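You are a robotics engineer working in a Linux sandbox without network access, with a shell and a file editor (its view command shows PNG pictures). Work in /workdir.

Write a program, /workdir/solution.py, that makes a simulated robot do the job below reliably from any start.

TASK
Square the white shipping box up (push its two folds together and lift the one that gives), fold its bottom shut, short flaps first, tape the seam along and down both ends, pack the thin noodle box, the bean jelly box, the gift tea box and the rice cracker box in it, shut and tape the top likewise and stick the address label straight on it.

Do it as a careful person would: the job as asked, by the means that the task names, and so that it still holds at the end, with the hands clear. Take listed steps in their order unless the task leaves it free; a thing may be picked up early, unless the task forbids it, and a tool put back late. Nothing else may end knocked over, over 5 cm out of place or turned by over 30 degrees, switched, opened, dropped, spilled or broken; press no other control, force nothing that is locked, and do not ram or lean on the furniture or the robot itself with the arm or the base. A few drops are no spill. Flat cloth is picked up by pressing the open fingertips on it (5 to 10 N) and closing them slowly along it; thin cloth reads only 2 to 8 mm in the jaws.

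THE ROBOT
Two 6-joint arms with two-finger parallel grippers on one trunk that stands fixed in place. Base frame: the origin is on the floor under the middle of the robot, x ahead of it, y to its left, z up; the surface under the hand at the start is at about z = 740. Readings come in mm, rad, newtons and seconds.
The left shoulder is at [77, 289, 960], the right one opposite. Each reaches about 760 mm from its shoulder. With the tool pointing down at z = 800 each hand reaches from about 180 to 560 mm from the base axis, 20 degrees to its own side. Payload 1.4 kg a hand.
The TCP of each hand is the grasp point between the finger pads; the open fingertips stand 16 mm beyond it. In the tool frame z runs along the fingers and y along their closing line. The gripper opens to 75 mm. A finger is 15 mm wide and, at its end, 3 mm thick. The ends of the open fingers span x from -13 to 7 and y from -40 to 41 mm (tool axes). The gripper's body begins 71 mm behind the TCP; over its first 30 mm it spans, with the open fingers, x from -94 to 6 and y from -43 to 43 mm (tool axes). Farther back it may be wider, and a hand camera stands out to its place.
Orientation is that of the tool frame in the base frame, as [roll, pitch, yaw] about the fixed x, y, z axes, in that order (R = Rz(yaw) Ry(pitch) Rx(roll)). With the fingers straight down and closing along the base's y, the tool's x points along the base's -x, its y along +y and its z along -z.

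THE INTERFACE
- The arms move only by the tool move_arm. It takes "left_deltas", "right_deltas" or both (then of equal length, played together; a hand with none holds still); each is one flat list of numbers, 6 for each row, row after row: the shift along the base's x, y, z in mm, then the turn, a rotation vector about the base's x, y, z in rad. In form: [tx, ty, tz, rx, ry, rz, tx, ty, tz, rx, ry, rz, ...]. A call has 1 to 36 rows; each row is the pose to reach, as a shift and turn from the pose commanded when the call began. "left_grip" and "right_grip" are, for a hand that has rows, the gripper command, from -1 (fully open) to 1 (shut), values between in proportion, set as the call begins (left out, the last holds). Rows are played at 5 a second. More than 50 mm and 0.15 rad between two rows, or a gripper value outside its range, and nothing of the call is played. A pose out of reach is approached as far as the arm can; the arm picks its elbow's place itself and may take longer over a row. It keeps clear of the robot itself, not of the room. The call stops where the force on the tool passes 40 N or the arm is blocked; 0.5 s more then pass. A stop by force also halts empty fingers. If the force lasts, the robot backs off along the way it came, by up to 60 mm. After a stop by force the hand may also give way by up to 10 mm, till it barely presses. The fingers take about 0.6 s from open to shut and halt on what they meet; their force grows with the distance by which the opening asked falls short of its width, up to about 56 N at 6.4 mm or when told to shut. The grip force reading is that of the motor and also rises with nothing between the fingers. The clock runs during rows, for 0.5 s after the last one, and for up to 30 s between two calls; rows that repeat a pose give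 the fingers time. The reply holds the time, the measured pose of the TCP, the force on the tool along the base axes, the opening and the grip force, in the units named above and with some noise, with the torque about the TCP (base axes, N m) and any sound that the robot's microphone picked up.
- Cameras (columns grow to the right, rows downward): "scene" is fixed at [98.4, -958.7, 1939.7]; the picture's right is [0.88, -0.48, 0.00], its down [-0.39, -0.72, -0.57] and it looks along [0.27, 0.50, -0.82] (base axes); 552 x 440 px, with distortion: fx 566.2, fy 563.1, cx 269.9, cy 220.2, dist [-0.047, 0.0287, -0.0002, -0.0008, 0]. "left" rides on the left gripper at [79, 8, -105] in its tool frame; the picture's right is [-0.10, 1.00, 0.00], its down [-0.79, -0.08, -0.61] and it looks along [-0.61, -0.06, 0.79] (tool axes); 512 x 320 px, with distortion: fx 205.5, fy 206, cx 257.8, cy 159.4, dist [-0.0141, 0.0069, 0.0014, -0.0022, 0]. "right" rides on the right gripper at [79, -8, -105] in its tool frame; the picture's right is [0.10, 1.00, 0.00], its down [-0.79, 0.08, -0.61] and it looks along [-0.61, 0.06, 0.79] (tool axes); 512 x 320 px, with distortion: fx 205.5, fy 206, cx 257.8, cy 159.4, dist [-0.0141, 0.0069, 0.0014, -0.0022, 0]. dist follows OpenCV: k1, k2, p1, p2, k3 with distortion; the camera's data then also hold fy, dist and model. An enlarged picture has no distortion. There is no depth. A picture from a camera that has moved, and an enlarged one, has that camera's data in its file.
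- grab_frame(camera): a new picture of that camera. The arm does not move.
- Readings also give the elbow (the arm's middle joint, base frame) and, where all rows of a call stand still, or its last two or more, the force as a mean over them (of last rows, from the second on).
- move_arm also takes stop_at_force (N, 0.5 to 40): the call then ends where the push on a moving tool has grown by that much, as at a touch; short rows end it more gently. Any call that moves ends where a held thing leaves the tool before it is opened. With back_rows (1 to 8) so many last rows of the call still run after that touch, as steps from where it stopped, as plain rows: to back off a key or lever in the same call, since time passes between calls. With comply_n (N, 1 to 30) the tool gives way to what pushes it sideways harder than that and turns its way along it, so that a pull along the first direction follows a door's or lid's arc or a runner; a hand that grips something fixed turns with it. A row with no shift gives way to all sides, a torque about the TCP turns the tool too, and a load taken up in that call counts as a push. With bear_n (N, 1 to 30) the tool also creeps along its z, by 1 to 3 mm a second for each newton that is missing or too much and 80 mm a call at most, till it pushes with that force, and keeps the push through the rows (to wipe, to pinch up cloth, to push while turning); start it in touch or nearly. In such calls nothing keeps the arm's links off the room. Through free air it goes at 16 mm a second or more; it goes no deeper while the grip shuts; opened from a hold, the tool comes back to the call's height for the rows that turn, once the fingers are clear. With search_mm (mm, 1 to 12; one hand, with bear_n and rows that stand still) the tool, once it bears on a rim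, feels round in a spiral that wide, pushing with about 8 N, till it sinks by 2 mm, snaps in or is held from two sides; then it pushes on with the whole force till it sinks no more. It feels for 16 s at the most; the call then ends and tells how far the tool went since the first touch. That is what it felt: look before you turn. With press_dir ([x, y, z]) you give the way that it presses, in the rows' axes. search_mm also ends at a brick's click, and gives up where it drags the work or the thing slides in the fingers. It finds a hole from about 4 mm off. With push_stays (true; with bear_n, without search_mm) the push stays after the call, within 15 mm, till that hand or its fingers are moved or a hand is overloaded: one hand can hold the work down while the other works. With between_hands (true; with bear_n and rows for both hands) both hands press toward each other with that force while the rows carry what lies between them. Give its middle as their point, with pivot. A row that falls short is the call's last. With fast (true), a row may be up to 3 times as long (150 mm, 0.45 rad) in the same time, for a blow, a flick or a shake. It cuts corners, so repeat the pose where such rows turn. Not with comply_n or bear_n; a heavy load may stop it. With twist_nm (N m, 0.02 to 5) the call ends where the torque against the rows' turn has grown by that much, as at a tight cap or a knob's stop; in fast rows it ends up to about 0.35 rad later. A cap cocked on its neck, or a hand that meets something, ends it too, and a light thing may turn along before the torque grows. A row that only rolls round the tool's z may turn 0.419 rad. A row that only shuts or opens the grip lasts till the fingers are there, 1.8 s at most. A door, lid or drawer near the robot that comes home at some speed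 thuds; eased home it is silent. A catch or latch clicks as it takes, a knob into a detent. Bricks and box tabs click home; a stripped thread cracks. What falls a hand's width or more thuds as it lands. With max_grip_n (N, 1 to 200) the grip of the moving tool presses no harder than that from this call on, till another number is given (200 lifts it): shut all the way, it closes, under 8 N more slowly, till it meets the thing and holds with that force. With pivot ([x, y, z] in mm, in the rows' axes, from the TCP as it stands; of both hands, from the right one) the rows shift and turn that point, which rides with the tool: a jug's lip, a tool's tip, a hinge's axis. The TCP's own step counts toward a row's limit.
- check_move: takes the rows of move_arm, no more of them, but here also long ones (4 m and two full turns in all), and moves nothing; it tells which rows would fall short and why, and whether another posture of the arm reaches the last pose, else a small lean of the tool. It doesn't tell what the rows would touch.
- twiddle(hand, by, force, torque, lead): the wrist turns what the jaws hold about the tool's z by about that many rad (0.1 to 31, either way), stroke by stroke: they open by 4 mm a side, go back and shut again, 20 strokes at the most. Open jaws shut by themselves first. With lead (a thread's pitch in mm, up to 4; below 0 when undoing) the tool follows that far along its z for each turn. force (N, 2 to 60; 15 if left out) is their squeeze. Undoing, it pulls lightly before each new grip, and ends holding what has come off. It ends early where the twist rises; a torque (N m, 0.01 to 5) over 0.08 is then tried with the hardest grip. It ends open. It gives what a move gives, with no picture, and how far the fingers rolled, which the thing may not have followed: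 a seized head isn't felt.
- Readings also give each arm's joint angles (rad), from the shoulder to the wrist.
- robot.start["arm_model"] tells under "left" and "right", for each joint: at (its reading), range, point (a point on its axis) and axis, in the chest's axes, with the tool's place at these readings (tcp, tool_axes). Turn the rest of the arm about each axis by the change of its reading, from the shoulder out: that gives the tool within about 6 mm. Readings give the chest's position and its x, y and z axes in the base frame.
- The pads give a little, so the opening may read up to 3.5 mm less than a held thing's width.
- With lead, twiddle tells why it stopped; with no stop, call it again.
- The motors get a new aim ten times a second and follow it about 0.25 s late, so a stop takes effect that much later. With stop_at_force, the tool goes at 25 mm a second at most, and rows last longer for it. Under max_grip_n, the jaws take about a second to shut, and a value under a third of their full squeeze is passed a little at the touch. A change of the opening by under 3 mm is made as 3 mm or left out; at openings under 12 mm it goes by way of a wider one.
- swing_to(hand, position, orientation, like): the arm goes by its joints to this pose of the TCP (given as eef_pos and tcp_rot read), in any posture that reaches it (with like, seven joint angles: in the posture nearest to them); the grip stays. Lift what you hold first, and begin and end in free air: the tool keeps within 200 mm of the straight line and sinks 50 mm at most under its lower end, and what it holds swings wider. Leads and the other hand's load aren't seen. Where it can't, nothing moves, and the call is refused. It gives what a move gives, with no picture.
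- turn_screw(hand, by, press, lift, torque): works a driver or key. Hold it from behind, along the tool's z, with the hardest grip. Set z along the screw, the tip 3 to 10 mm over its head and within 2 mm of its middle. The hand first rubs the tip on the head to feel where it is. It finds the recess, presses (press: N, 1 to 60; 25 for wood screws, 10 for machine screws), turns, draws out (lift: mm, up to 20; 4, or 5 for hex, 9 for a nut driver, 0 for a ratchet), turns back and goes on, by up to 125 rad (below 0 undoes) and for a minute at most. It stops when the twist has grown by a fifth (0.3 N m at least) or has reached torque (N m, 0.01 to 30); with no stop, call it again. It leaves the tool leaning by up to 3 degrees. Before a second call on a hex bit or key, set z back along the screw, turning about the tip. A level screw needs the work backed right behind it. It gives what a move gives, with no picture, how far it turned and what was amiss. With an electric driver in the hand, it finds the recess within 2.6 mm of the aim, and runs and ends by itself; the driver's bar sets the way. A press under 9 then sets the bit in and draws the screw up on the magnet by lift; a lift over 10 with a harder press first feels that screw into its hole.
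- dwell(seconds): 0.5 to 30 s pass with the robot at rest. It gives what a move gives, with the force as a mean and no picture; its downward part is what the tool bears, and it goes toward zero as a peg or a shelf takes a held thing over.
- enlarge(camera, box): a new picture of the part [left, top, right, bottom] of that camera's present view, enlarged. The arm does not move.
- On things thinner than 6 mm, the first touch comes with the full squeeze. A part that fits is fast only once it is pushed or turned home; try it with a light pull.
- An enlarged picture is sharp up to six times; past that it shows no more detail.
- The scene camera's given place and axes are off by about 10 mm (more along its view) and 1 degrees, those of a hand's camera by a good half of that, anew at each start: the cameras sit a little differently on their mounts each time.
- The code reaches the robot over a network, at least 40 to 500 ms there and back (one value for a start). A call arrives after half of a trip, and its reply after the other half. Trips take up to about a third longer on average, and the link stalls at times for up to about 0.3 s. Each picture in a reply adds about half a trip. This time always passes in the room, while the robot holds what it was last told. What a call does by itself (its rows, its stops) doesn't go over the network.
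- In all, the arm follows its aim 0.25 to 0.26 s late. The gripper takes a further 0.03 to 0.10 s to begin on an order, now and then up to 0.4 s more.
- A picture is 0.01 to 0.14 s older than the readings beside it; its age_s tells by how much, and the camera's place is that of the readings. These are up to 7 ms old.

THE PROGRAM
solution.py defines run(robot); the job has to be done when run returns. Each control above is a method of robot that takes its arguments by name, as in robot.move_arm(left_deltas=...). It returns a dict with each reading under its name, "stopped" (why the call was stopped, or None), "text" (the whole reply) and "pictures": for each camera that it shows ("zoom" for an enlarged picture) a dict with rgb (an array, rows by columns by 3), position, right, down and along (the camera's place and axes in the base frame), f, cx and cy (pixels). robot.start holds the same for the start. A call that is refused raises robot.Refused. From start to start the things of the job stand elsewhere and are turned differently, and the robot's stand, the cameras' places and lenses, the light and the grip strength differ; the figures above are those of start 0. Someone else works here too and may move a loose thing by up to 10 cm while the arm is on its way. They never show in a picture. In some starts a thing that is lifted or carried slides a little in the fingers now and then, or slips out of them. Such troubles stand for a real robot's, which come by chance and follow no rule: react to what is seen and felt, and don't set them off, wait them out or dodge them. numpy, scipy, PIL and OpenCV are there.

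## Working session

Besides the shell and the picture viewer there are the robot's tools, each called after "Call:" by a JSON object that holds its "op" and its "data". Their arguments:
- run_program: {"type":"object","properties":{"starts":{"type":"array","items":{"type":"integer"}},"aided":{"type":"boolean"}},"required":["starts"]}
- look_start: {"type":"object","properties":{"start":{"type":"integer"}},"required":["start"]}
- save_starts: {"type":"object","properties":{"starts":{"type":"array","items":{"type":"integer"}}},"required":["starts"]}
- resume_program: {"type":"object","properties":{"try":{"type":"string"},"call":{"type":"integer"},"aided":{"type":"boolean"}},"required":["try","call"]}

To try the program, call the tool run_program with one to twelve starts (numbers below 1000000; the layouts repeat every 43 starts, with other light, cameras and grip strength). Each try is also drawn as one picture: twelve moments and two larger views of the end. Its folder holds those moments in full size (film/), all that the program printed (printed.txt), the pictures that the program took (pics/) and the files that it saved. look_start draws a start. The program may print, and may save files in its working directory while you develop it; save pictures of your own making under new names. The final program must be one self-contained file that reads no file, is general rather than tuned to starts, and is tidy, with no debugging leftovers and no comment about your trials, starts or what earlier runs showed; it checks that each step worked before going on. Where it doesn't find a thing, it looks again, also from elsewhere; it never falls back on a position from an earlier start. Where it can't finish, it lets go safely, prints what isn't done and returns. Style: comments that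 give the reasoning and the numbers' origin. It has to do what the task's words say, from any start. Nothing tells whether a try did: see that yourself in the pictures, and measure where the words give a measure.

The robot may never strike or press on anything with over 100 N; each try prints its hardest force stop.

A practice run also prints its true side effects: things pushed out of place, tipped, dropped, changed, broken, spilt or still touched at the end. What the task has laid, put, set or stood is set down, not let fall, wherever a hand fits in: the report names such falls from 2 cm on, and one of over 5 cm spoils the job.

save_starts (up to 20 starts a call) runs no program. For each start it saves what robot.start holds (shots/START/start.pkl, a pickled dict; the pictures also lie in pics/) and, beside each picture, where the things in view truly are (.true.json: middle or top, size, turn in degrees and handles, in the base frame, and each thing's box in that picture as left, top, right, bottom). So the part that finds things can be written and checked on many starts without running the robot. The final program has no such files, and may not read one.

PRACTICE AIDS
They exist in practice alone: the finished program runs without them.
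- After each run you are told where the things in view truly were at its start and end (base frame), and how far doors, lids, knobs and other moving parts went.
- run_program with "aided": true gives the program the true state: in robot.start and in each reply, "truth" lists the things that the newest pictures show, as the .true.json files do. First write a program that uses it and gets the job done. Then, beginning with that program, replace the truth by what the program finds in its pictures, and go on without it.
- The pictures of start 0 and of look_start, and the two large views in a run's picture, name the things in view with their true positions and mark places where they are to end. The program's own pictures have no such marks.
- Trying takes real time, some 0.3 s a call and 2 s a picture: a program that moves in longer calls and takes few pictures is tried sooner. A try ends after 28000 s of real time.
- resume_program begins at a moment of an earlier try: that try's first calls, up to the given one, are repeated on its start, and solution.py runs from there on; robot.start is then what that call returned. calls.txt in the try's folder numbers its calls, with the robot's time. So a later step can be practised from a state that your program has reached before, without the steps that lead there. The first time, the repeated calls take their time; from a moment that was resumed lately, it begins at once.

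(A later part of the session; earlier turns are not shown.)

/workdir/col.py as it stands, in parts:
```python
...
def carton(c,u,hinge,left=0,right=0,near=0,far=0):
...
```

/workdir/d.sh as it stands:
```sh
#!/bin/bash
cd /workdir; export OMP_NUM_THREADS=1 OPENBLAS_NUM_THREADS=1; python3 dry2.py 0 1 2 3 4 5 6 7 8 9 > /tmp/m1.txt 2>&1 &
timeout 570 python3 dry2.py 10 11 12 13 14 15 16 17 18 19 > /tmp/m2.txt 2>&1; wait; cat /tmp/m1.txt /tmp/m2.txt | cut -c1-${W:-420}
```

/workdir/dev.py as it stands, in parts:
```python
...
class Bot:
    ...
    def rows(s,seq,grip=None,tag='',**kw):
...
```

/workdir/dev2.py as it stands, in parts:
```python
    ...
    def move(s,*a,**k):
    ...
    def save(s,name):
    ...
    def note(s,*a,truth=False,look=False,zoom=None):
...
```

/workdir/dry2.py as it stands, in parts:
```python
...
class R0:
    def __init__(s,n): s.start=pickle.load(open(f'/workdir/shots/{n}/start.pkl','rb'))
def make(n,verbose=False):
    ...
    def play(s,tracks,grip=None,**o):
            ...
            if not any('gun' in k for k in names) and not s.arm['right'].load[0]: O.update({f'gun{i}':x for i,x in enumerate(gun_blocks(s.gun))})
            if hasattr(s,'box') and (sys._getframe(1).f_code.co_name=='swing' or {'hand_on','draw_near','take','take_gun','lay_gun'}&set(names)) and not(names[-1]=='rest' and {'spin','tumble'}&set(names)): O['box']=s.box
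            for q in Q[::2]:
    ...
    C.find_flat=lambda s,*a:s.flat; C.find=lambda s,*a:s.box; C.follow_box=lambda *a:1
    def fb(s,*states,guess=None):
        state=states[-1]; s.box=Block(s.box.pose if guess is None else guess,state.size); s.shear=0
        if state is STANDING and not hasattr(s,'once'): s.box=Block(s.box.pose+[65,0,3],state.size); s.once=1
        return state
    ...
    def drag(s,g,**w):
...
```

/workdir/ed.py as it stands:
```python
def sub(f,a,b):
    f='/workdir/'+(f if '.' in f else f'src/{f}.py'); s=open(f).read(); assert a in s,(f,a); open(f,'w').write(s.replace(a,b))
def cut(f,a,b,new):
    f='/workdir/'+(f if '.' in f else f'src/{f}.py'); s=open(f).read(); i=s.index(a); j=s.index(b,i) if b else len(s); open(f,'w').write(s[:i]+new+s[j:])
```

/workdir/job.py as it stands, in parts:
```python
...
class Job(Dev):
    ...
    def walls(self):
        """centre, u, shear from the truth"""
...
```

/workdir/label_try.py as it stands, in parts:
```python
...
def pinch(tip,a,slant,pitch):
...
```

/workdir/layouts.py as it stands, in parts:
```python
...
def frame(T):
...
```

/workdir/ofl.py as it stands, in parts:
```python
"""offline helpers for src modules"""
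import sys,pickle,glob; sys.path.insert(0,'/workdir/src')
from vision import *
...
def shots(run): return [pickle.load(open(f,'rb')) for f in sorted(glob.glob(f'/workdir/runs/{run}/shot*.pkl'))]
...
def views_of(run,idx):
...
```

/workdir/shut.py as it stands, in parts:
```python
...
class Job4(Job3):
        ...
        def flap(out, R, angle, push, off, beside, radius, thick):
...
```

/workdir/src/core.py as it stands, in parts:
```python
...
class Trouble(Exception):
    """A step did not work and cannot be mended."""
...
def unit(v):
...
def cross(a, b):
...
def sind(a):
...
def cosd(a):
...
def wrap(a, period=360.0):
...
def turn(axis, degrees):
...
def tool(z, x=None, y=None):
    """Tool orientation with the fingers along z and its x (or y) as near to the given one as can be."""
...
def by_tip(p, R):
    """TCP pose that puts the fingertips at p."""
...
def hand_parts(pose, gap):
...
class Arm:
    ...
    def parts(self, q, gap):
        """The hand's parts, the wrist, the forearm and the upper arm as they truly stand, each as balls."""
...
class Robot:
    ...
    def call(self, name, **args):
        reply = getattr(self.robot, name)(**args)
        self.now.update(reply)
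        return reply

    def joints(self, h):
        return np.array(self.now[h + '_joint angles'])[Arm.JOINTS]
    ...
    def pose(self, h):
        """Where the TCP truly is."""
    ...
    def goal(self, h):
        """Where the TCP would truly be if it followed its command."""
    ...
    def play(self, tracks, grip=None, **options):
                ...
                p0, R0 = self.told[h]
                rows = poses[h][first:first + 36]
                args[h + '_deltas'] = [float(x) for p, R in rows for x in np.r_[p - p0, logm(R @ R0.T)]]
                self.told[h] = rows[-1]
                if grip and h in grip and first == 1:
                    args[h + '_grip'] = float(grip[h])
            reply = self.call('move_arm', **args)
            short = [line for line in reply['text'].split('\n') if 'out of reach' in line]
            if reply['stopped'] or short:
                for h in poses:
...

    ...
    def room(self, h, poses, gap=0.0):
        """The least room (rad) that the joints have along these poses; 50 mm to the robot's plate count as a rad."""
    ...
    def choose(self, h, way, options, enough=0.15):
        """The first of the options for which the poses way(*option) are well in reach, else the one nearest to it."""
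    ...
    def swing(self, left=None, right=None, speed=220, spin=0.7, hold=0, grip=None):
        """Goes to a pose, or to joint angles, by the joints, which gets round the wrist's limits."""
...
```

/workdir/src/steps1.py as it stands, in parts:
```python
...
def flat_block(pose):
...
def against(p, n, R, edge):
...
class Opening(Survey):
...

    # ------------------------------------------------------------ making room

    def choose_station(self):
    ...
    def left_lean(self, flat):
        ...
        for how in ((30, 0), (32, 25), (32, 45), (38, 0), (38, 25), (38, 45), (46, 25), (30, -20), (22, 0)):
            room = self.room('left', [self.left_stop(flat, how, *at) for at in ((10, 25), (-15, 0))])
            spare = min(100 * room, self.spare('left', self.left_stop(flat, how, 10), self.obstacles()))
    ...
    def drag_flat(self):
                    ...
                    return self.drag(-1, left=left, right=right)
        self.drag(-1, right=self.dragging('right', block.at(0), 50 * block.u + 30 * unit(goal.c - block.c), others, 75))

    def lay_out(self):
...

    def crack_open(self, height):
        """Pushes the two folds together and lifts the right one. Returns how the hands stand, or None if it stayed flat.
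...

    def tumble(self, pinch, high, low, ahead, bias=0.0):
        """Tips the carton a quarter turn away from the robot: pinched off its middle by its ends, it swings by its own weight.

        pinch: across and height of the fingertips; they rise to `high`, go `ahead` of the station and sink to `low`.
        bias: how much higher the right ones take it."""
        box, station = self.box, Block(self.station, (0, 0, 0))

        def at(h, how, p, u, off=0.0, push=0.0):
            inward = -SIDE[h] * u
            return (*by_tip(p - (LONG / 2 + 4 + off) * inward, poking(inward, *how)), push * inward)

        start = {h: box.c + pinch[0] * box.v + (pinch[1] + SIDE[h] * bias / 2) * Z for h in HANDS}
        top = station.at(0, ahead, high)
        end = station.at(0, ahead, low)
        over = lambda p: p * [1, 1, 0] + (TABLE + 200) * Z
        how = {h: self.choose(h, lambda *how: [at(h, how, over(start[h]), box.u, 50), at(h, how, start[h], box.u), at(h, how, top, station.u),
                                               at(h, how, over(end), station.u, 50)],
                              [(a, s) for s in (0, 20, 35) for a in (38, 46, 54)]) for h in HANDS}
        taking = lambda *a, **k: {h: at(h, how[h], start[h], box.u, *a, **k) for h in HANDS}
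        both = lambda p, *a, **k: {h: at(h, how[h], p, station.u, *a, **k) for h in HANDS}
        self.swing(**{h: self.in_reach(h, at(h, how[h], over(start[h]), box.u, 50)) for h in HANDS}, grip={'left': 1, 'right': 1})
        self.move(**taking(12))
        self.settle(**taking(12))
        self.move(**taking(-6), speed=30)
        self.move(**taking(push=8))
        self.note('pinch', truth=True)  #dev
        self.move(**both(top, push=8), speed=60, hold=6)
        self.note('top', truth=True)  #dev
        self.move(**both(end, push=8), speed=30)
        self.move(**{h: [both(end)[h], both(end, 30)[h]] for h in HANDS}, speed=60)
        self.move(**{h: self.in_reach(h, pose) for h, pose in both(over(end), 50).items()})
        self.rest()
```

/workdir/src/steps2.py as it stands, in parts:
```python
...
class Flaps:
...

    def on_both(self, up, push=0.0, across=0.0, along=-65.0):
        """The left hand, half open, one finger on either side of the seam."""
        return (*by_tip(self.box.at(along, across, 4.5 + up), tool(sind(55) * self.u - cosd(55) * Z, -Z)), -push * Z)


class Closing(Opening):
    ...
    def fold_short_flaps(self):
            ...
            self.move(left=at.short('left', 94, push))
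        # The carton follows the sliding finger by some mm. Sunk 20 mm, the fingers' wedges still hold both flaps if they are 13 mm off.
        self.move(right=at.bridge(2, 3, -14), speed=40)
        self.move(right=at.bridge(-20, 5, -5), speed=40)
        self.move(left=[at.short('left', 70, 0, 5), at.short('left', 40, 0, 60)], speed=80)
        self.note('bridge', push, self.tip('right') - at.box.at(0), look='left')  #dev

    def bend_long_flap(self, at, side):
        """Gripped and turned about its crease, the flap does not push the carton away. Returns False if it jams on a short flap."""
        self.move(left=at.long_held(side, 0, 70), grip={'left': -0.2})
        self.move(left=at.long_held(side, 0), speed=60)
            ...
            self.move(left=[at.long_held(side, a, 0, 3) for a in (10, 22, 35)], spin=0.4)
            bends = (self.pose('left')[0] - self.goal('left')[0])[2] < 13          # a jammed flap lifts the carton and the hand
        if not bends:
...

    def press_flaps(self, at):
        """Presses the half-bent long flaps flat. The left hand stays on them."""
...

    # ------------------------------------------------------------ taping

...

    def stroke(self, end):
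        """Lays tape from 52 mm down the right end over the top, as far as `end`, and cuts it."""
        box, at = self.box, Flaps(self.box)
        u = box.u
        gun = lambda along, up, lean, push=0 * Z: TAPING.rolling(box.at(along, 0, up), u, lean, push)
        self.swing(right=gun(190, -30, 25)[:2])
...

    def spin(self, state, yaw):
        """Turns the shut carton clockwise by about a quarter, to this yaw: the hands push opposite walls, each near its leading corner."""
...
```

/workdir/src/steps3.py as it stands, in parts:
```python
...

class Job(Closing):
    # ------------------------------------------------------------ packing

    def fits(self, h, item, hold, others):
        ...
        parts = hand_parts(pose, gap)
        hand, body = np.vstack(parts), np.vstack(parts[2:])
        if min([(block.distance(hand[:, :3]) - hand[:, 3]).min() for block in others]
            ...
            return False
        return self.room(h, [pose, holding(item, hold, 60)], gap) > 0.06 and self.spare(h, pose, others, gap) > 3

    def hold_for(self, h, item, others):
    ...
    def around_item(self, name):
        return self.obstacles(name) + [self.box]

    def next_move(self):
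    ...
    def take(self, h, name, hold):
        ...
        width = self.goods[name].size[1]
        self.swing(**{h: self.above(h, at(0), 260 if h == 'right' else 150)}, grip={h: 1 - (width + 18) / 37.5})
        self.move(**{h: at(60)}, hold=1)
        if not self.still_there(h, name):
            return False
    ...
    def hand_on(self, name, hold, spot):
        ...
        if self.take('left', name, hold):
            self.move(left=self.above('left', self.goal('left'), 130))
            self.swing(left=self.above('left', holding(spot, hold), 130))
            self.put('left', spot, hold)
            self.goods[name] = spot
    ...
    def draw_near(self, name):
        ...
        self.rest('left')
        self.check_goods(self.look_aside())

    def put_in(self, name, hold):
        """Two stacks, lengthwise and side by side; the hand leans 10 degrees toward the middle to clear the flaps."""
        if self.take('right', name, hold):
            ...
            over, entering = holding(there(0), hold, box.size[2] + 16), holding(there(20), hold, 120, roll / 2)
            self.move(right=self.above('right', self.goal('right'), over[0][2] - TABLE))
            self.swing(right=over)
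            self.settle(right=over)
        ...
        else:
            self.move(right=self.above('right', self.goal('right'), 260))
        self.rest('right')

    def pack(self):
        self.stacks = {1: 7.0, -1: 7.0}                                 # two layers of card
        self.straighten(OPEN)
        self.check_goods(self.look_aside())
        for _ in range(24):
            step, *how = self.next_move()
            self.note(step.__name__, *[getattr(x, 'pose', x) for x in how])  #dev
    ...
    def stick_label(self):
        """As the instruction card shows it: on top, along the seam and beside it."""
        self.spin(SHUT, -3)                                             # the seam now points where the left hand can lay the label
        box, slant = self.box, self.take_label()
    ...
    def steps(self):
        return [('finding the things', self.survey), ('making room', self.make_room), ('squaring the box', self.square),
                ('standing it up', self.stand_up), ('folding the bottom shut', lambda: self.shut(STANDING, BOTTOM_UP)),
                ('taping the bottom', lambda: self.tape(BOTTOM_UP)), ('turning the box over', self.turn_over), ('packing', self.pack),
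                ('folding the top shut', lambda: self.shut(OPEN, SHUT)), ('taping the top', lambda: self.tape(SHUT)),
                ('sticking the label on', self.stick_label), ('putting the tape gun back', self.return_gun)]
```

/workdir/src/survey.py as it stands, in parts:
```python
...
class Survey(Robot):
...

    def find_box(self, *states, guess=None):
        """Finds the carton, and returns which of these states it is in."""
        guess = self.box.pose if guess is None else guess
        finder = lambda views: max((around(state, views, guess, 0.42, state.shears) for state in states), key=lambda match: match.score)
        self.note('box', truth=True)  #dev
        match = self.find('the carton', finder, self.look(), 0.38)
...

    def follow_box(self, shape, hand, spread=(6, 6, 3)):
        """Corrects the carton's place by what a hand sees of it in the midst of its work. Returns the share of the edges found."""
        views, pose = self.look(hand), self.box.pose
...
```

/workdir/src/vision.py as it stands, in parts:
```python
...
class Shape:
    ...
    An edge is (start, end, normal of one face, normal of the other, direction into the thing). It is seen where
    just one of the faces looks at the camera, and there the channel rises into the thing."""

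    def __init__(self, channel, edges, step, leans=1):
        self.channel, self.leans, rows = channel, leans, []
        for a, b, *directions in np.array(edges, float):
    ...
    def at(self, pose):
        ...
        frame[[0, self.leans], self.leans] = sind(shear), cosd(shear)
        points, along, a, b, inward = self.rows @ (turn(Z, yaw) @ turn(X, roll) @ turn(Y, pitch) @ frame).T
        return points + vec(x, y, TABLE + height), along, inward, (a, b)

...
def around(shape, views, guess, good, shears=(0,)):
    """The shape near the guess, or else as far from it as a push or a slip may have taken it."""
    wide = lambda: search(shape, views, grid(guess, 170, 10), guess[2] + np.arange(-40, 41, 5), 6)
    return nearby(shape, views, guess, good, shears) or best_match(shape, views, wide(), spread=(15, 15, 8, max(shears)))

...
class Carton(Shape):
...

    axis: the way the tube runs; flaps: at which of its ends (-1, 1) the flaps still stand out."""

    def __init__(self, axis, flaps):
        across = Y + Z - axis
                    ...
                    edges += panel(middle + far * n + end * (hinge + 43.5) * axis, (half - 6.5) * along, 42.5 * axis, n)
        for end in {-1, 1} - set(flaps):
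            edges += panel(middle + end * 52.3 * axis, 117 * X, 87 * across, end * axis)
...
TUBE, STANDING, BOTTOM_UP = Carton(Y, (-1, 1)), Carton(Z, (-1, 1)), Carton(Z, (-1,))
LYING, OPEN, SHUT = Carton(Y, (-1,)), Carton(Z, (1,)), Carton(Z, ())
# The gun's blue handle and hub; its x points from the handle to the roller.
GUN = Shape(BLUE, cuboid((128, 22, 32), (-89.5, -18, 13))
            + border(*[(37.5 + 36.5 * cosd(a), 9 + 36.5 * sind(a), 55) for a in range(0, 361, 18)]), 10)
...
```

```bash
cd /workdir; cp -r src src_072; cat > /tmp/e1.py <<'E'
import sys; sys.path.insert(0,'/workdir')
from ed import *
# ---- core
sub('core',"""        reply = getattr(self.robot, name)(**args)
""","""        try:
            reply = getattr(self.robot, name)(**args)
        except self.robot.Refused as refusal:
            raise Trouble(str(refusal)) from None
""")
sub('core',"""                self.told[h] = rows[-1]
                if grip""","""                if grip""")
sub('core',"""            reply = self.call('move_arm', **args)
""","""            reply = self.call('move_arm', **args)
            self.told.update({h: poses[h][first:first + 36][-1] for h in poses})
""")
sub('core',"""                rows = poses[h][first:first + 36]
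                args[h + '_deltas'] = [float(x) for p, R in rows for x""","""                args[h + '_deltas'] = [float(x) for p, R in poses[h][first:first + 36] for x""")
# ---- vision
sub('vision',"""        points, along, a, b, inward = self.rows @ (turn(Z, yaw) @ turn(X, roll) @ turn(Y, pitch) @ frame).T
        return points + vec(x, y, TABLE + height), along, inward, (a, b)""",
"""        frame = turn(Z, yaw) @ turn(X, roll) @ turn(Y, pitch) @ frame
        points, along, inward = self.rows[[0, 1, 4]] @ frame.T
        return points + vec(x, y, TABLE + height), along, inward, self.rows[2:4] @ np.linalg.inv(frame)""")
sub('vision','''the flaps still stand out."""

    def __init__(self, axis, flaps):''','''the flaps still stand out;
    lids: whether the other ends are shut, rather than left out of the shape."""

    def __init__(self, axis, flaps, lids=True):''')
sub('vision',"        for end in {-1, 1} - set(flaps):","        for end in {-1, 1} - set(flaps) if lids else ():")
sub('vision',"""Carton(Z, (1,)), Carton(Z, ())
""","""Carton(Z, (1,)), Carton(Z, ())
WALLS = {BOTTOM_UP: Carton(Z, (-1,), False), SHUT: Carton(Z, (), False)}        # for a carton with half-folded flaps
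""")
sub('vision',"""    wide = lambda: search(shape, views, grid(guess, 170, 10), guess[2] + np.arange(-40, 41, 5), 6)
""","""    wide = lambda: search(shape, views, grid(guess, 170, 10), guess[2] + np.arange(-45, 46, 5), 6, shape.wide_shears)
""")
sub('vision','''and there the channel rises into the thing."""

''','''and there the channel rises into the thing."""
    wide_shears = (0,)

''')
sub('vision',"""# The gun's blue handle""","""TUBE.wide_shears = (0, 20, 40, 60)                      # it may have sunk back toward flat
# The gun's blue handle""")
E
python3 /tmp/e1.py; cat > t8.py <<'E'
from ofl import *
from steps3 import *
import time
def pair(run,call):
    P=shots(run); i=[k for k,p in enumerate(P) if p['call']==call][0]; return views_of(run,[i,i+1])
for run,call,S,g in (('072_start4',168,WALLS[BOTTOM_UP],(402,-286,-90)),('072_start4',168,BOTTOM_UP,(402,-286,-90)),('072_start4',138,WALLS[BOTTOM_UP],(402,-286,-90)),('072_start4',138,STANDING,(402,-286,-90)),
   ('072_start12',291,WALLS[SHUT],(400,-235,-90)),('072_start12',291,OPEN,(400,-235,-90)),('072_start3',556,WALLS[SHUT],(400,-235,0)),('072_start3',562,WALLS[SHUT],(400,-235,-90)),
   ('072_start5',118,TUBE,(440,-250,-90)),('072_start5',133,TUBE,(440,-250,-90)),('072_start5',103,TUBE,(440,-250,-90))):
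    V=pair(run,call); t=time.time(); m=around(S,V,vec(*g),0.42,S.shears); print(run,call,m.pose[:4],m.hits,m.seen,round(m.share,2),round(m.score),round(time.time()-t,1))
for run in ('072_start2','072_start15'):
    P=shots(run); c=[p['call'] for p in P if p['cam']=='left' and 'tape' in p['tag']][0]
    for S in (BOTTOM_UP,WALLS[BOTTOM_UP]):
        m=around(S,pair(run,c),vec(400,-235,-90),0.42); print(run,c,m.pose[:4],m.hits,m.seen,round(m.share,2),round(m.score))
    print([l for l in open(f'runs/{run}/log.txt') if 'true box' in l][-2:])
E
python3 t8.py
```

```text
072_start4 168 [ 389.1 -297.2 -114.7    0. ] 106 192 0.55 26 0.3
072_start4 168 [ 389.7 -297.4 -114.9    0. ] 140 298 0.47 17 0.3
072_start4 138 [ 403.  -286.7  -89.     0. ] 193 287 0.67 61 0.2
072_start4 138 [ 402.9 -286.4  -89.     0.7] 277 417 0.66 103 0.5
072_start12 291 [ 399.3 -233.9  -91.     0. ] 94 152 0.62 38 0.2
072_start12 291 [ 399.6 -233.5  -91.     0. ] 175 292 0.6 65 0.3
072_start3 556 [ 391.9 -234.3    6.     0. ] 62 118 0.53 22 0.2
072_start3 562 [ 322.7 -229.6  -54.9    0. ] 48 123 0.39 7 1.5
072_start5 118 [ 428.9 -203.8  -93.6   16.4] 184 395 0.47 29 0.5
072_start5 133 [ 509.8 -107.3 -113.3   66.9] 126 412 0.31 -15 13.8
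072_start5 103 [ 441.5 -251.7  -90.6    5.3] 199 400 0.5 41 0.5
072_start2 208 [ 383.7 -141.   -87.1    0. ] 157 396 0.4 10
072_start2 208 [ 384.2 -141.2  -87.1    0. ] 124 292 0.42 20
['      true box [ 387.  -136.5  876. ] -86.2\n', '      true box [ 408.5 -229.   876. ] -177.2\n']
072_start15 198 [355.5 -89.8 -65.    0. ] 158 307 0.51 36
072_start15 198 [355.7 -89.3 -65.    0. ] 125 204 0.61 39
['      true box [ 385.  -245.   885.5] -90.9\n', '      true box [351.5 -94.  876. ] -65.5\n']
```

```bash
cd /workdir; cat > /tmp/e2.py <<'E'
import sys; sys.path.insert(0,'/workdir')
from ed import *
cut('steps1',"    def crack_open(self, height):","    def tumble(self",'''    def at_folds(self, flat, angle):
        """Brings the hands over the two folds of the carton, which is open to this angle. Returns their poses there, as functions."""
        lean = self.left_lean(flat)[0]
        how = self.choose('right', lambda *how: [self.right_fold(flat, how, a, 12) for a in (angle, 50, 90, 140)], [(20, 0), (20, 15), (22, 30)], 0.1)
        stop, fold = (lambda *a: self.left_stop(flat, lean, *a)), (lambda *a, **k: self.right_fold(flat, how, *a, **k))
        self.swing(left=self.above('left', stop(10), 110), right=self.in_reach('right', fold(angle, 9, up=85)), grip={'left': 1, 'right': 1})
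        self.move(left=stop(10, 20), right=fold(angle, 9, up=12))
        return stop, fold

    def crack_open(self, height):
        """Pushes the two folds together and lifts the right one. Returns the hands' poses, or None if the carton stayed flat.

        height: of the right fingertips over the table. They have to meet the crease itself: 2 mm higher they
        slip over the fold, lower they only push the under layer."""
        flat = self.flat.copy()
        stop, fold = self.at_folds(flat, 2)
        self.move(left=stop(10, -1), right=fold(2, 9, up=-13), speed=40)
        crease = self.tip('right')[2] + height
        up = crease - TABLE - 8.4
        for _ in range(8):
            self.move(right=fold(2, 6, up=up), speed=40)
            miss = crease - self.tip('right')[2]
            if abs(miss) < 0.5:
                break
            up += 0.8 * miss
        self.note('crease', crease, _, miss)  #dev
        self.move(left=stop(-22, -1), speed=20)                         # pushes the carton on to the right fingertips
        flat[:2] += 5 * flat_block(flat).u[:2]
        self.move(left=stop(0, -1, 5), right=fold(2, push=5, up=up - 1))
        self.move(left=stop(0, -1, 11), right=fold(5, push=11), hold=1)
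        span = lambda: np.linalg.norm(self.tip('right') - self.tip('left'))
        before = span()
        if before > 390:
            self.move(left=[stop(0, -1, push) for push in (22, 22, 22, 11, 11)],
                      right=[fold(a, push=push) for a, push in ((7, 22), (17, 22), (17, 22), (20, 11), (36, 11))], speed=50, hold=1)
        self.note('span', before, before - span(), truth=True)  #dev
        if 6 < before - span() < 35:                                    # open to 30 degrees, the diagonal is 14 mm shorter
            return stop, fold
        self.move(left=stop(0, -2, 3), right=fold(20 if before > 390 else 10, push=3), speed=60)
        self.move(left=[stop(8, 30), stop(8, 90)], right=[self.in_reach('right', fold(15, 25, up=up)) for up in (0, 70)], speed=50)
        self.rest()
        return None

    def bend_over(self, stop, fold, angle):
        """Bends the carton from this angle on to its stop at 135 degrees; after 8 s there, it springs back to about square."""
        self.move(left=stop(0, -2, 5), right=[fold(a, push=6) for a in np.linspace(angle, 82, 4)], speed=70)
        self.move(left=stop(0, -1, 1), right=fold(93, push=9))
        self.move(left=[stop(12, 15), stop(45, 90), stop(160, 170)])
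        self.move(right=[fold(a, push=7) for a in (105, 120, 134)], speed=60, hold=40)
        self.note('over', truth=True)  #dev
        self.move(right=[fold(a, push=push) for a, push in ((120, 4), (105, 2), (97, 0))] + [fold(97, up=25)], speed=50)
        self.move(right=self.above('right', fold(97), 260))
        self.rest()

    def square(self):
        """Opens the flat carton to a tube."""
        for height in (8.5, 7.7, 9.2, 8.3, 7.0, 10.0):
            self.lay_out()
            hands = self.crack_open(height)
            if hands:
                self.bend_over(*hands, 45)
                self.box = Block(self.flat, TUBE.size)
                return
        raise Trouble('the flat carton does not open')

    def square_again(self):
        """Bends a tube that leans back toward flat over once more."""
        angle = min(90 - self.shear, 80)
        stop, fold = self.at_folds(self.box.pose, angle)
        self.move(left=stop(10, -1), right=fold(angle, 9), speed=40)
        self.move(left=stop(-3, -1), speed=20)
        self.bend_over(stop, fold, angle)

''')
cut('steps1',"    def tumble(self",None,'''    def tumble(self, pinch, high, low, ahead, bias=0.0):
        """Tips the carton a quarter turn away from the robot: pinched off its middle by its ends, it swings by its own weight.

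        pinch: across and height of the fingertips; they rise to `high`, go `ahead` of the station and sink to `low`.
        bias: how much higher the right ones take it, which presses a leaning tube toward square."""
        box, station = self.box, Block(self.station, (0, 0, 0))

        def at(h, how, p, u, off=0.0, push=0.0):
            inward = -SIDE[h] * u
            return (*by_tip(p + SIDE[h] * bias / 2 * Z - (LONG / 2 + 4 + off) * inward, poking(inward, *how)), push * inward)

        start = box.c + pinch[0] * box.v + pinch[1] * Z
        top, end = station.at(0, ahead, high), station.at(0, ahead, low)
        over = lambda p: p * [1, 1, 0] + (TABLE + 200) * Z
        how = {h: self.choose(h, lambda *how: [at(h, how, over(start), box.u, 50), at(h, how, start, box.u), at(h, how, top, station.u),
                                               at(h, how, over(end), station.u, 50)],
                              [(a, s) for s in (0, 20, 35) for a in (38, 46, 54)]) for h in HANDS}
        taking = lambda *a, **k: {h: at(h, how[h], start, box.u, *a, **k) for h in HANDS}
        both = lambda p, *a, **k: {h: at(h, how[h], p, station.u, *a, **k) for h in HANDS}
        self.swing(**{h: self.in_reach(h, at(h, how[h], over(start), box.u, 50)) for h in HANDS}, grip={'left': 1, 'right': 1})
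        self.move(**taking(14))
        self.settle(**taking(14))
        self.move(**taking(-6), speed=30)
        self.move(**taking(push=9.5))
        self.note('pinch', truth=True)  #dev
        self.move(**both(top, push=9.5), speed=60, hold=6)
        self.note('top', truth=True)  #dev
        self.move(**both(end, push=9), speed=30)
        self.move(**{h: [both(end)[h], both(end, 30)[h]] for h in HANDS}, speed=60)
        self.move(**{h: self.in_reach(h, pose) for h, pose in both(over(end), 50).items()})
        self.rest()
''')
sub('steps1',"""    # ------------------------------------------------------------ making room
""",'''    def lane(self, h, pose, height):
        """The way straight up from a pose to this height, bent toward the arm's foot only where its reach demands."""
        return [self.above(h, pose, z) for z in np.linspace(pose[0][2] - TABLE, height, 5)[1:]]

    # ------------------------------------------------------------ making room
''')
sub('steps1',"""        self.drag(-1, right=self.dragging('right', block.at(0), 50 * block.u + 30 * unit(goal.c - block.c), others, 75))
""","""        way = self.dragging('right', block.at(0), 50 * block.u + 30 * unit(goal.c - block.c), others, 75)
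        if not way:
            raise Trouble('no hand gets at the flat carton')
        self.drag(-1, right=way)
""")

# ---------------- steps2
sub('steps2',"""    def on_both(self, up, push=0.0, across=0.0, along=-65.0):
        \"\"\"The left hand, half open, one finger on either side of the seam.\"\"\"
        return (*by_tip(self.box.at(along, across, 4.5 + up), tool(sind(55) * self.u - cosd(55) * Z, -Z)), -push * Z)
""",'''    def on_both(self, up, push=0.0, across=0.0, along=-68.0, angle=90.0):
        """The left hand, half open, one finger on either side of the seam; it pushes square to a far flap at this angle."""
        return (*by_tip(self.box.at(along, across, 4.5 + up), tool(sind(55) * self.u - cosd(55) * Z, -Z)),
                -push * (cosd(angle) * self.v + sind(angle) * Z))

    def on_far(self, angle, push, off=0.0):
        """As on_both, the far finger 68 mm from the crease of the far flap."""
        return self.on_both(68 * cosd(angle) + off * sind(angle), push, 68 * (1 - sind(angle)) + off * cosd(angle), angle=angle)
''')
sub('steps2',"""        # The carton follows the sliding finger by some mm. Sunk 20 mm, the fingers' wedges still hold both flaps if they are 13 mm off.
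        self.move(right=at.bridge(2, 3, -14), speed=40)
        self.move(right=at.bridge(-20, 5, -5), speed=40)
""","""        # The carton follows the sliding finger by up to 12 mm. Sunk 20 mm, the fingers' wedges still hold both flaps if they are 10 mm off.
        self.move(right=at.bridge(2, 3, -16), speed=40)
        self.move(right=at.bridge(-20, 5, -10), speed=40)
""")
sub('steps2','''    def bend_long_flap(self, at, side):
        """Gripped and turned about its crease, the flap does not push the carton away. Returns False if it jams on a short flap."""
''','''    def bend_long_flap(self, side):
        """Gripped and turned about its crease, the flap does not push the carton away. Returns False if it is missed or jams."""
        at = Flaps(self.box)
''')
sub('steps2',"""[2] < 13          # a jammed flap""","""[2] < 8           # a jammed flap""")
sub('steps2',"""            bends = (self.pose('left')""","""            self.note('bent', self.pose('left')[0] - self.goal('left')[0])  #dev
            bends = (self.pose('left')""")
cut('steps2',"    def press_flaps(self, at):","    # ------------------------------------------------------------ taping",'''    def fold_flaps(self, standing, shut):
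        """Folds the short flaps of the standing carton in, and the long ones half over them."""
        self.straighten(standing)
        sides = [-1, 1]
        for _ in range(5):
            self.box = Block(self.box.pose, shut.size)
            if sides[0] < 0:
                self.fold_short_flaps()
            while sides and self.bend_long_flap(sides[0]):
                sides.pop(0)
            self.rest()
            if not sides:
                return
            self.spin(shut, -90)
        raise Trouble('the long flaps do not fold over the short ones')

    def lid_is_flat(self, at):
        """Whether the pressing left hand has sunk as far as the shut flaps let it, and stays on the seam."""
        miss = self.tip('left') - at.box.at(0)
        self.note('pressed', miss @ at.v, miss[2])  #dev
        return miss[2] < 0.5 and abs(miss @ at.v) < 11

    def press_flaps(self):
        """Presses the half-bent long flaps flat. The left hand stays on them. Returns False, the hands at rest, if they do not lie flat."""
        at = Flaps(self.box)
        self.swing(left=self.in_reach('left', at.on_both(105, 0, 35)), right=at.on_near(100, 0, -70)[:2], grip={'left': 0, 'right': 1})
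        self.move(right=[at.on_near(*w) for w in ((75, 0, -62), (55, 2, -52), (25, 5, -42), (0, 11, -38))], speed=50)
        self.move(left=[at.on_far(*w) for w in ((28, 0, 12), (36, 1), (50, 3), (64, 4.5), (77, 6), (90, 10))], speed=50)
        across = 0.0
        for _ in range(3):                                              # the far flap's slope pushes the soft arm aside
            miss = (self.tip('left') - at.box.at(0)) @ at.v
            if abs(miss) < 4:
                break
            across -= miss
            self.move(left=at.on_both(0, 10, across), speed=40)
        self.move(left=at.on_both(0, 20, across / 2), right=at.on_near(0, 0, -38))
        self.move(right=at.on_near(90, 0, -60))
        self.rest('right')
        if self.lid_is_flat(at):
            return True
        self.move(left=[at.on_both(0), at.on_far(60, 0), at.on_far(36, 0, 25)], speed=60)
        self.rest('left')
        return False

''')
sub('steps2',"""    def stroke(self, end):
        \"\"\"Lays tape from 52 mm down the right end over the top, as far as `end`, and cuts it.\"\"\"
        box, at = self.box, Flaps(self.box)
        u = box.u
""","""    def stroke(self):
        \"\"\"Lays tape from about 50 mm down the right end over the top, to 25 mm short of the left end, and cuts it.\"\"\"
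        box, at = self.box, Flaps(self.box)
        u, end = box.u, -95
""")
cut('steps2',"    def spin(self, state, yaw):",None,'''    def turn_by(self, by):
        """Turns the carton by this angle and slides it to the station, pinched between the fingertips by two opposite walls."""
        box = self.box
        n = max((box.u, box.v, -box.u, -box.v), key=lambda d: turn(Z, by / 2) @ d @ turn(Z, 125)[:, 0])      # the left hand's wall
        half = LONG / 2 + 2 if abs(n @ box.u) > 0.9 else WIDE / 2 + 4
        lever = -by / 90 * half / 7                                     # toward the leading corners, within the friction's 17 degrees
        shift = Block(self.station, box.size).c - box.c

        def at(h, lean, s, off=0.0, up=0.0, push=0.0):
            out = turn(Z, s * by) @ n * -SIDE[h]
            spoke = half * out + lever * cross(out, Z)
            p = box.at(0, 0, -22) + s * shift + spoke
            p, R = against(p, out, self.outward(h, p, lean, None if h == 'left' else -out), box.at(0)[2])
            return p + off * out + up * Z, R, -push * unit(spoke)

        def way(h, lean):
            return ([at(h, lean, 0, 18, 50), at(h, lean, 0, 18), at(h, lean, 0, -3)] + [at(h, lean, s, push=6) for s in np.linspace(0, 1, 7)]
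                    + [at(h, lean, 1), at(h, lean, 1, 18), at(h, lean, 1, 18, 50)])

        ways = {h: way(h, *self.choose(h, lambda lean: way(h, lean), [(lean,) for lean in leans]))
                for h, leans in (('left', (40, 50, 60, 70)), ('right', (0, 10, 20, 30, 40)))}
        self.swing(**{h: w[0][:2] for h, w in ways.items()}, grip={'left': 1, 'right': 1})
        self.move(**{h: w[1:] for h, w in ways.items()}, speed=70)
        self.rest()
        self.box = Block((*self.station[:2], box.yaw + by), box.size)

    def spin(self, state, yaw, slack=1.0):
        """Brings the carton to the station at this yaw; by more than an eighth it turns clockwise."""
        for _ in range(5):
            self.box = Block((*self.box.pose[:2], yaw + wrap(self.box.yaw - yaw, 180)), state.size)
            self.find_box(state, WALLS[state])
            by = wrap(yaw - self.box.yaw + 45, 180) - 45
            if abs(by) < 4.5 * slack and np.linalg.norm(self.box.pose[:2] - self.station[:2]) < 14 * slack:
                return
            self.turn_by(by)
            slack *= 1.2
        raise Trouble('the carton does not turn as it should')

    def taped(self):
        """Where the hands at rest see tape: down the right end, on the right and left halves of the seam, and down the left end."""
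        box, views = self.box, self.look()

        def brown(places, normal):
            points = np.array([[box.at(along, across, up) for across in (-13, 13)] for along, up in places])
            samples = [view.sample(BROWN, points) for view in views if (view.place - points[0, 0]) @ normal > 20]
            strongest = np.fmax.reduce(np.concatenate(samples + [np.full((len(places), 1), np.nan)], 1), 1)
            self.note('   brown', np.round(strongest, 2).tolist())  #dev
            return not (strongest < 0.15).any()                         # what is hidden counts for nothing

        ends = [brown([(side * 123.5, up) for up in (-12, -28)], side * box.u) for side in (1, -1)]
        halves = [brown([(side * along, 0) for along in range(0, 111, 18)], Z) for side in (1, -1)]
        return ends[0], halves[0], halves[1], ends[1]

    def tape(self, state):
        """The gun reaches only the right end, so the seam gets two overlapping strips, with a half turn between them."""
        held = False                                                    # whether tape holds the flaps
        for _ in range(6):
            self.spin(state, -90)
            at = Flaps(self.box)
            if held:
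                self.swing(left=self.in_reach('left', at.on_both(55)), grip={'left': 0})
                self.move(left=[at.on_both(0), at.on_both(0, 20)], speed=80)
            elif not self.press_flaps():
                continue
            self.fetch_gun()
            self.stroke()
            self.park_gun()
            self.find_box(state, WALLS[state])
            right_end, right, left, left_end = self.taped()
            self.note('strip', right_end, right, left, left_end, truth=True)  #dev
            self.save(f'strip{state.size[2]:.0f}')  #dev
            held = held or right
            if right_end and right:
                if left and left_end:
                    return
                self.spin(state, 0, 4)
        raise Trouble('the tape does not stick all along the seam')

    # ------------------------------------------------------------ turning over

    def stand_up(self):
        """From the tube to standing on its top flaps, the bottom flaps up."""
        for attempt in range(6):
            if self.find_box(TUBE, STANDING) is STANDING:
                return
            if self.shear > 7 + attempt:                                # the fingertips would slide on its leaning ends
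                self.square_again()
            else:
                self.tumble((-33, 35), 193, 168, -50, 4 + 0.7 * self.shear)
        raise Trouble('the carton does not stand up')

    def turn_over(self):
        for _ in range(6):
            state = self.find_box(BOTTOM_UP, LYING, OPEN)
            if state is OPEN:
                return
            self.tumble(*(((-60, 117), 200, 148, 15) if state is BOTTOM_UP else ((3, 40), 113, 92, -48)))
        raise Trouble('the carton does not tip over')
''')
sub('steps1',"""        self.move(**{h: self.in_reach(h, pose) for h, pose in both(over(end), 50).items()})
        self.rest()
""","""        self.move(**{h: self.in_reach(h, pose) for h, pose in both(over(end), 50).items()})
        self.rest()
        self.box = Block(self.station, box.size)
""")
sub('survey','''    def find_box(self, *states, guess=None):
        """Finds the carton, and returns which of these states it is in."""
        guess = self.box.pose if guess is None else guess
        finder = lambda views: max((around(state, views, guess, 0.42, state.shears) for state in states), key=lambda match: match.score)
''','''    def find_box(self, *states):
        """Finds the carton, and returns which of these states it is in."""
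        def finder(views):
            near = [nearby(state, views, self.box.pose, 0.42, state.shears) for state in states]
            if not any(near) or max(match.score for match in near if match) < 35:
                near = [around(state, views, self.box.pose, 0.42, state.shears) for state in states]
            return max(filter(None, near), key=lambda match: match.score)

''')
cut('survey',"\n    def follow_box",None,"")

# ---------------- steps3
sub('steps3',"""        return self.room(h, [pose, holding(item, hold, 60)], gap) > 0.06 and self.spare(h, pose, others, gap) > 3
""","""        if self.room(h, [pose, holding(item, hold, 60)], gap) < 0.06 or self.spare(h, pose, others, gap) < 3:
            return False
        # On the way up neither the hand nor the item may graze the carton.
        return all(self.spare(h, up, others[-1:], gap) > 3 and others[-1].distance(item.outline() + up[0] - pose[0]).min() > 3
                   for up in self.lane(h, pose, CLEAR[h]))
""")
sub('steps3',"""        return self.obstacles(name) + [self.box]
""","""        return self.obstacles(name) + [Block(self.box.pose, self.box.size + [14, 14, 0])]
""")
sub('steps3',"""class Job(Closing):
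""","""# How high the hands carry the goods: the left one over the feeder, the right one over the open flaps.
CLEAR = {'left': 130, 'right': 235}


class Job(Closing):
""")
sub('steps3',"""        self.swing(**{h: self.above(h, at(0), 260 if h == 'right' else 150)}, grip={h: 1 - (width + 18) / 37.5})
        self.move(**{h: at(60)}, hold=1)
""","""        lane = self.lane(h, at(60), CLEAR[h])
        self.swing(**{h: lane[-1]}, grip={h: 1 - (width + 18) / 37.5})
        self.move(**{h: lane[-2::-1] + [at(60)]}, hold=1)
""")
sub('steps3',"""            self.move(left=self.above('left', self.goal('left'), 130))
            self.swing(left=self.above('left', holding(spot, hold), 130))
""","""            self.move(left=self.above('left', self.goal('left'), CLEAR['left']))
            self.swing(left=self.above('left', holding(spot, hold), CLEAR['left']))
""")
sub('steps3',"""            self.move(right=self.above('right', self.goal('right'), over[0][2] - TABLE))
""","""            self.move(right=self.lane('right', self.goal('right'), CLEAR['right']))
""")
sub('steps3',"""            self.move(right=self.above('right', self.goal('right'), 260))
""","""            self.move(right=self.lane('right', self.goal('right'), CLEAR['right']))
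""")
sub('steps3',"""        self.straighten(OPEN)
        self.check_goods(self.look_aside())
        for _ in range(24):
""","""        self.check_goods(self.look_aside())
        for _ in range(24):
            self.straighten(OPEN)
""")
sub('steps3',"self.spin(SHUT, -3)                                             #","self.spin(SHUT, -3, 1.3)                                        #")
sub('steps3',"lambda: self.shut(STANDING","lambda: self.fold_flaps(STANDING")
sub('steps3',"lambda: self.shut(OPEN","lambda: self.fold_flaps(OPEN")
# dry run
sub('dry2.py',"""    def fb(s,*states,guess=None):
        state=states[-1]; s.box=Block(s.box.pose if guess is None else guess,state.size); s.shear=0
""","""    t0=C.tumble
    def tu(s,*a): t0(s,*a); s.state={TUBE:STANDING,BOTTOM_UP:LYING,LYING:OPEN}[s.state]
    C.tumble=tu; b.state=TUBE; b.strips=0
    def tp(s): s.strips+=1; return (True,True,s.strips%2==0,s.strips%2==0)
    C.taped=tp; C.lid_is_flat=lambda *a:True
    def fb(s,*states):
        if s.state not in states: s.state=states[0]
        state=s.state; s.box=Block(s.box.pose,state.size); s.shear=0
        if state is TUBE and not hasattr(s,'again'): s.shear=15; s.again=1
""")
sub('dry2.py',"{'spin','tumble'}&set(names)","{'turn_by','tumble'}&set(names)")
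sub('dry2.py',"def __init__(s,n): s.start","Refused=KeyError\n    def __init__(s,n): s.start")
E
python3 /tmp/e2.py && time python3 dry2.py 12 v 2>&1 | tail -30 | cut -c1-400
```

```text
   put_in bean jelly box (1, np.float64(0.0), np.float64(0.0), np.float64(0.0))
   gripped bean jelly box 40.0 40.0
   packed bean jelly box
   hand_on gift tea box (-1, np.float64(0.0), np.float64(-0.0), np.float64(0.0)) [ 380.   15. -165.]
   gripped gift tea box 52.0 52.0
   put_in gift tea box (-1, np.float64(0.0), np.float64(-0.0), np.float64(0.0))
   gripped gift tea box 52.0 52.0
   packed gift tea box
   hand_on rice cracker box (1, np.float64(0.0), np.float64(0.0), np.float64(0.0)) [380.  15.   0.]
   gripped rice cracker box 54.0 54.0
   put_in rice cracker box (1, np.float64(0.0), np.float64(0.0), np.float64(0.0))
   gripped rice cracker box 54.0 54.0
   packed rice cracker box
   bridge 4.5 [-14.   10.  -23.5]
   long flap -1 3 [0. 0. 0.]
   bent [0. 0. 0.]
   long flap 1 3 [0. 0. 0.]
   bent [0. 0. 0.]
   gun up
   strip True True False False
   gun up
   strip True True True True
   label [497.  94.  13.] (-35, 33) 0.6699999999999999
   label off
   label held
   label laid
   band [ 400. -235.   -3.] [ 400. -235.   -3.]
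   shift gun [ 312.5 -690.     6. ] [ 461.3 -561.    10. ] [ 0.  0. -1.] 0
   gun lies [ 461.3 -561.    10. ]
12 ok 1102 [ 400. -235.  -90.] [ 312.5 -690.     6. ] 2hn pn pj ht pt hc pc   (6s)
real	0m6.110s
user	0m6.269s
sys	0m0.040s
```

```bash
cd /workdir; W=330 ./d.sh
```

```text
0 ok 1087 [ 400. -255.  -90.] [ 270.4 -714.5    0. ] 2hn pn pj pt hc pc   (6s)
1 ok 1142 [ 400. -235.  -90.] [ 312.6 -690.     6. ] 2hn pn hj pj ht pt hc pc   (6s)
2 ok 1128 [ 400. -235.  -90.] [ 312.6 -689.9    6. ] 2hn pn hj pj ht pt hc pc   (6s)
3 ok 1103 [ 400. -235.  -90.] [ 312.5 -690.1    6. ] 2hn pn pj ht pt hc pc   (6s)
4 ok 1106 [ 406. -265.  -90.] [ 332.1 -730.5    6. ] 2hn pn hj pj ht pt pc  crack_open:282 l j3 0.0; press_flaps:153 l j3 0.0 (7s)
5 ok 1147 [ 400. -255.  -90.] [ 297.8 -716.5    3. ] 2pj ht pt hc pc dn 1hn pn   (6s)
6 ok 1138 [ 400. -235.  -90.] [ 312.4 -689.9    6. ] 2hn pn hj pj ht pt hc pc   (6s)
7 ok 1086 [ 400. -275.  -90.] [ 303.5 -730.2    3. ] 2pj hn pn ht pt pc  crack_open:282 l j3 0.0; press_flaps:153 l j3 0.0 (7s)
8 ok 1089 [ 400. -275.  -90.] [ 248.3 -724.7   -3. ] 2hn pn pj pt hc pc  press_flaps:153 l j3 0.0 (6s)
9 ok 1116 [ 400. -265.  -90.] [ 297.7 -716.3    3. ] 2hn pn pj ht pt hc pc  at_folds:261 r j4 0.02; press_flaps:153 l j3 0.0 (6s)
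10 ok 1110 [ 400. -245.  -90.] [ 291.5 -702.6    3. ] 2hn pn pj ht pt hc pc  take:103 r feeder 2 (6s)
11 ok 1115 [ 400. -265.  -90.] [ 270.4 -714.2    0. ] 2hn pn pj ht pt hc pc  at_folds:261 r j4 0.02; press_flaps:153 l j3 0.0 (6s)
12 ok 1102 [ 400. -235.  -90.] [ 312.5 -690.     6. ] 2hn pn pj ht pt hc pc   (6s)
13 ok 1112 [ 400. -255.  -90.] [ 270.4 -714.2    0. ] 2hn pn hj pj pt hc pc   (6s)
14 ok 1105 [ 415. -265.  -90.] [ 332.2 -730.4    6. ] 2hn pn pj ht pt hc pc  press_flaps:153 l j3 0.0 (6s)
15 ok 1138 [ 400. -235.  -90.] [ 312.5 -690.2    6. ] 2hn pn hj pj ht pt hc pc   (6s)
16 ok 1143 [ 415. -235.  -90.] [ 319.  -703.7    6. ] 2hn pn hj pj ht pt hc pc  take:103 l feeder 0 (6s)
17 ok 1105 [ 400. -235.  -90.] [ 312.5 -690.     6. ] 2pj hn pn ht pt hc pc   (6s)
18 ok 1137 [ 400. -235.  -90.] [ 312.5 -690.     6. ] 2hn pn hj pj ht pt hc pc   (6s)
19 ok 1163 [ 400. -235.  -90.] [ 312.6 -690.1    6. ] 2hn pn ht pt hc pc dj 1hj pj   (6s)
```

```bash
cd /workdir; python3 - <<'E'
from ed import *
sub('steps2',"68 * (1 - sind(angle)) + off * cosd(angle), angle=angle)","68 * (1 - sind(angle)) + off * cosd(angle), -68 - 20 * cosd(angle), angle)")
sub('steps2',"at.on_both(105, 0, 35))","at.on_both(105, 0, 35, -90))")
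sub('steps3',"return all(self.spare(h, up, others[-1:], gap) > 3 and","return all(self.spare(h, up, others, gap) > 3 and")
sub('steps3',"neither the hand nor the item may graze the carton.","the hand may not graze anything, nor the item the carton.")
E
W=330 ./d.sh | grep -v ' ok [^;]*c   (' ; cat solution.py
```

```text
4 ok 1106 [ 406. -265.  -90.] [ 332.1 -730.5    6. ] 2hn pn hj pj ht pt pc  crack_open:282 l j3 0.0 (6s)
5 ok 1147 [ 400. -255.  -90.] [ 297.8 -716.5    3. ] 2pj ht pt hc pc dn 1hn pn   (6s)
7 ok 1086 [ 400. -275.  -90.] [ 303.5 -730.2    3. ] 2pj hn pn ht pt pc  crack_open:282 l j3 0.0; press_flaps:153 l j3 0.0 (6s)
8 ok 1089 [ 400. -275.  -90.] [ 248.3 -724.7   -3. ] 2hn pn pj pt hc pc  press_flaps:153 l j3 0.0 (6s)
9 ok 1116 [ 400. -265.  -90.] [ 297.7 -716.3    3. ] 2hn pn pj ht pt hc pc  at_folds:261 r j4 0.02 (6s)
10 ok 1110 [ 400. -245.  -90.] [ 291.5 -702.6    3. ] 2hn pn pj ht pt hc pc  take:103 r feeder 2 (6s)
11 ok 1115 [ 400. -265.  -90.] [ 270.4 -714.2    0. ] 2hn pn pj ht pt hc pc  at_folds:261 r j4 0.02 (6s)
14 ok 1105 [ 415. -265.  -90.] [ 332.2 -730.4    6. ] 2hn pn pj ht pt hc pc  press_flaps:153 l j3 0.0 (6s)
16 ok 1143 [ 415. -235.  -90.] [ 319.  -703.7    6. ] 2hn pn hj pj ht pt hc pc  take:103 l feeder 0 (6s)
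19 ok 1163 [ 400. -235.  -90.] [ 312.6 -690.1    6. ] 2hn pn ht pt hc pc dj 1hj pj   (6s)
import sys; sys.path.insert(0,'/workdir')
from dev2 import *
def run(robot): auto(robot,11,())
```

```bash
cd /workdir; sed -n 153p src/steps2.py; sed -n 103p src/steps3.py; sed -n 282p src/steps1.py
```

```text
        self.move(left=[at.on_far(*w) for w in ((28, 0, 12), (36, 1), (50, 3), (64, 4.5), (77, 6), (90, 10))], speed=50)
        self.grip(h, 1, 8, max_grip_n=14)                               # enough for 100 g, and it leaves no dent
        self.move(left=stop(-22, -1), speed=20)                         # pushes the carton on to the right fingertips
```

```bash
cd /workdir; python3 - <<'E'
from ed import *
sub('steps2',"-68 - 20 * cosd(angle), angle)","-78 - 12 * cosd(angle), angle)")
sub('steps2',"along=-68.0, angle","along=-78.0, angle")
sub('steps1',"((10, 25), (-15, 0))","((10, 25), (-22, 0))")
sub('steps3',"hand, body = np.vstack(parts), np.vstack(parts[2:])","hand, body = np.vstack(parts + hand_parts(pose, item.size[1])[:2]), np.vstack(parts[2:])")
E
W=330 ./d.sh | grep -v ' ok [^;]*c   ('
```

```text
4 ok 1111 [ 406. -285.  -90.] [ 309.2 -744.2    3. ] 2hn pn hj pj ht pt pc  press_flaps:153 l j3 0.0 (7s)
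5 ok 1146 [ 400. -255.  -90.] [ 297.8 -716.5    3. ] 2pj ht pt hc pc dn 1hn pn   (6s)
7 ok 1086 [ 400. -285.  -90.] [ 309.4 -744.     3. ] 2pj hn pn ht pt pc  press_flaps:153 l j3 0.0 (7s)
9 ok 1115 [ 400. -265.  -90.] [ 297.7 -716.3    3. ] 2hn pn pj ht pt hc pc  at_folds:261 r j4 0.02 (6s)
11 ok 1114 [ 400. -265.  -90.] [ 270.4 -714.2    0. ] 2hn pn pj ht pt hc pc  at_folds:261 r j4 0.02 (6s)
14 ok 1104 [ 415. -265.  -90.] [ 332.2 -730.4    6. ] 2hn pn pj ht pt hc pc  press_flaps:153 l j3 0.0 (6s)
19 ok 1162 [ 400. -235.  -90.] [ 312.6 -690.1    6. ] 2hn pn ht pt hc pc dj 1hj pj   (6s)
```

```bash
cd /workdir; python3 - <<'E'
from ed import *
sub('steps1',"((10, 25), (-22, 0))","((10, 25), (-15, 0))")
from dry2 import *
b=make(4)
for st in ((400,-275),(415,-280),(435,-265)):
  for S in (BOTTOM_UP,SHUT):
    at=Flaps(Block((*st,-90),S.size)); out=[]
    for lean,sw in ((55,0),(60,0),(65,0),(55,8),(60,8)):
        R=turn(Z,sw)@tool(sind(lean)*at.u-cosd(lean)*Z,-Z)
        out.append([round(b.room('left',[by_tip(p[0]+TIP*p[1][:,2],R)]),2) for p in (at.on_far(28,0,12),at.on_far(90,0))])
    print(st,S.size[2],out, round(b.room('left',[at.long_held(1,75)[:2]]),2), round(b.room('left',[at.short('left',94)[:2]]),2))
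E
```

```text
(400, -275) 189.3 [[np.float64(0.07), np.float64(0.81)], [np.float64(0.44), np.float64(0.9)], [np.float64(0.66), np.float64(0.85)], [np.float64(0.4), np.float64(0.92)], [np.float64(0.64), 1.0]] 0.46 0.93
(400, -275) 104.6 [[np.float64(0.62), np.float64(0.95)], [np.float64(0.78), np.float64(0.9)], [np.float64(0.78), np.float64(0.85)], [np.float64(0.77), 1.0], [np.float64(0.92), 1.0]] 0.24 1.0
(415, -280) 189.3 [[-0.04, np.float64(0.68)], [np.float64(0.21), np.float64(0.84)], [np.float64(0.5), np.float64(0.84)], [np.float64(0.15), np.float64(0.82)], [np.float64(0.49), np.float64(0.96)]] 0.5 0.83
(415, -280) 104.6 [[np.float64(0.44), np.float64(0.88)], [np.float64(0.64), np.float64(0.89)], [np.float64(0.77), np.float64(0.84)], [np.float64(0.64), np.float64(0.99)], [np.float64(0.8), 1.0]] 0.29 0.98
(435, -265) 189.3 [[-0.06, np.float64(0.64)], [np.float64(-0.0), np.float64(0.8)], [np.float64(0.4), np.float64(0.8)], [np.float64(-0.0), np.float64(0.78)], [np.float64(0.41), np.float64(0.93)]] 0.52 0.8
(435, -265) 104.6 [[np.float64(0.35), np.float64(0.84)], [np.float64(0.56), np.float64(0.85)], [np.float64(0.72), np.float64(0.8)], [np.float64(0.58), np.float64(0.97)], [np.float64(0.75), np.float64(0.98)]] 0.31 0.96
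```

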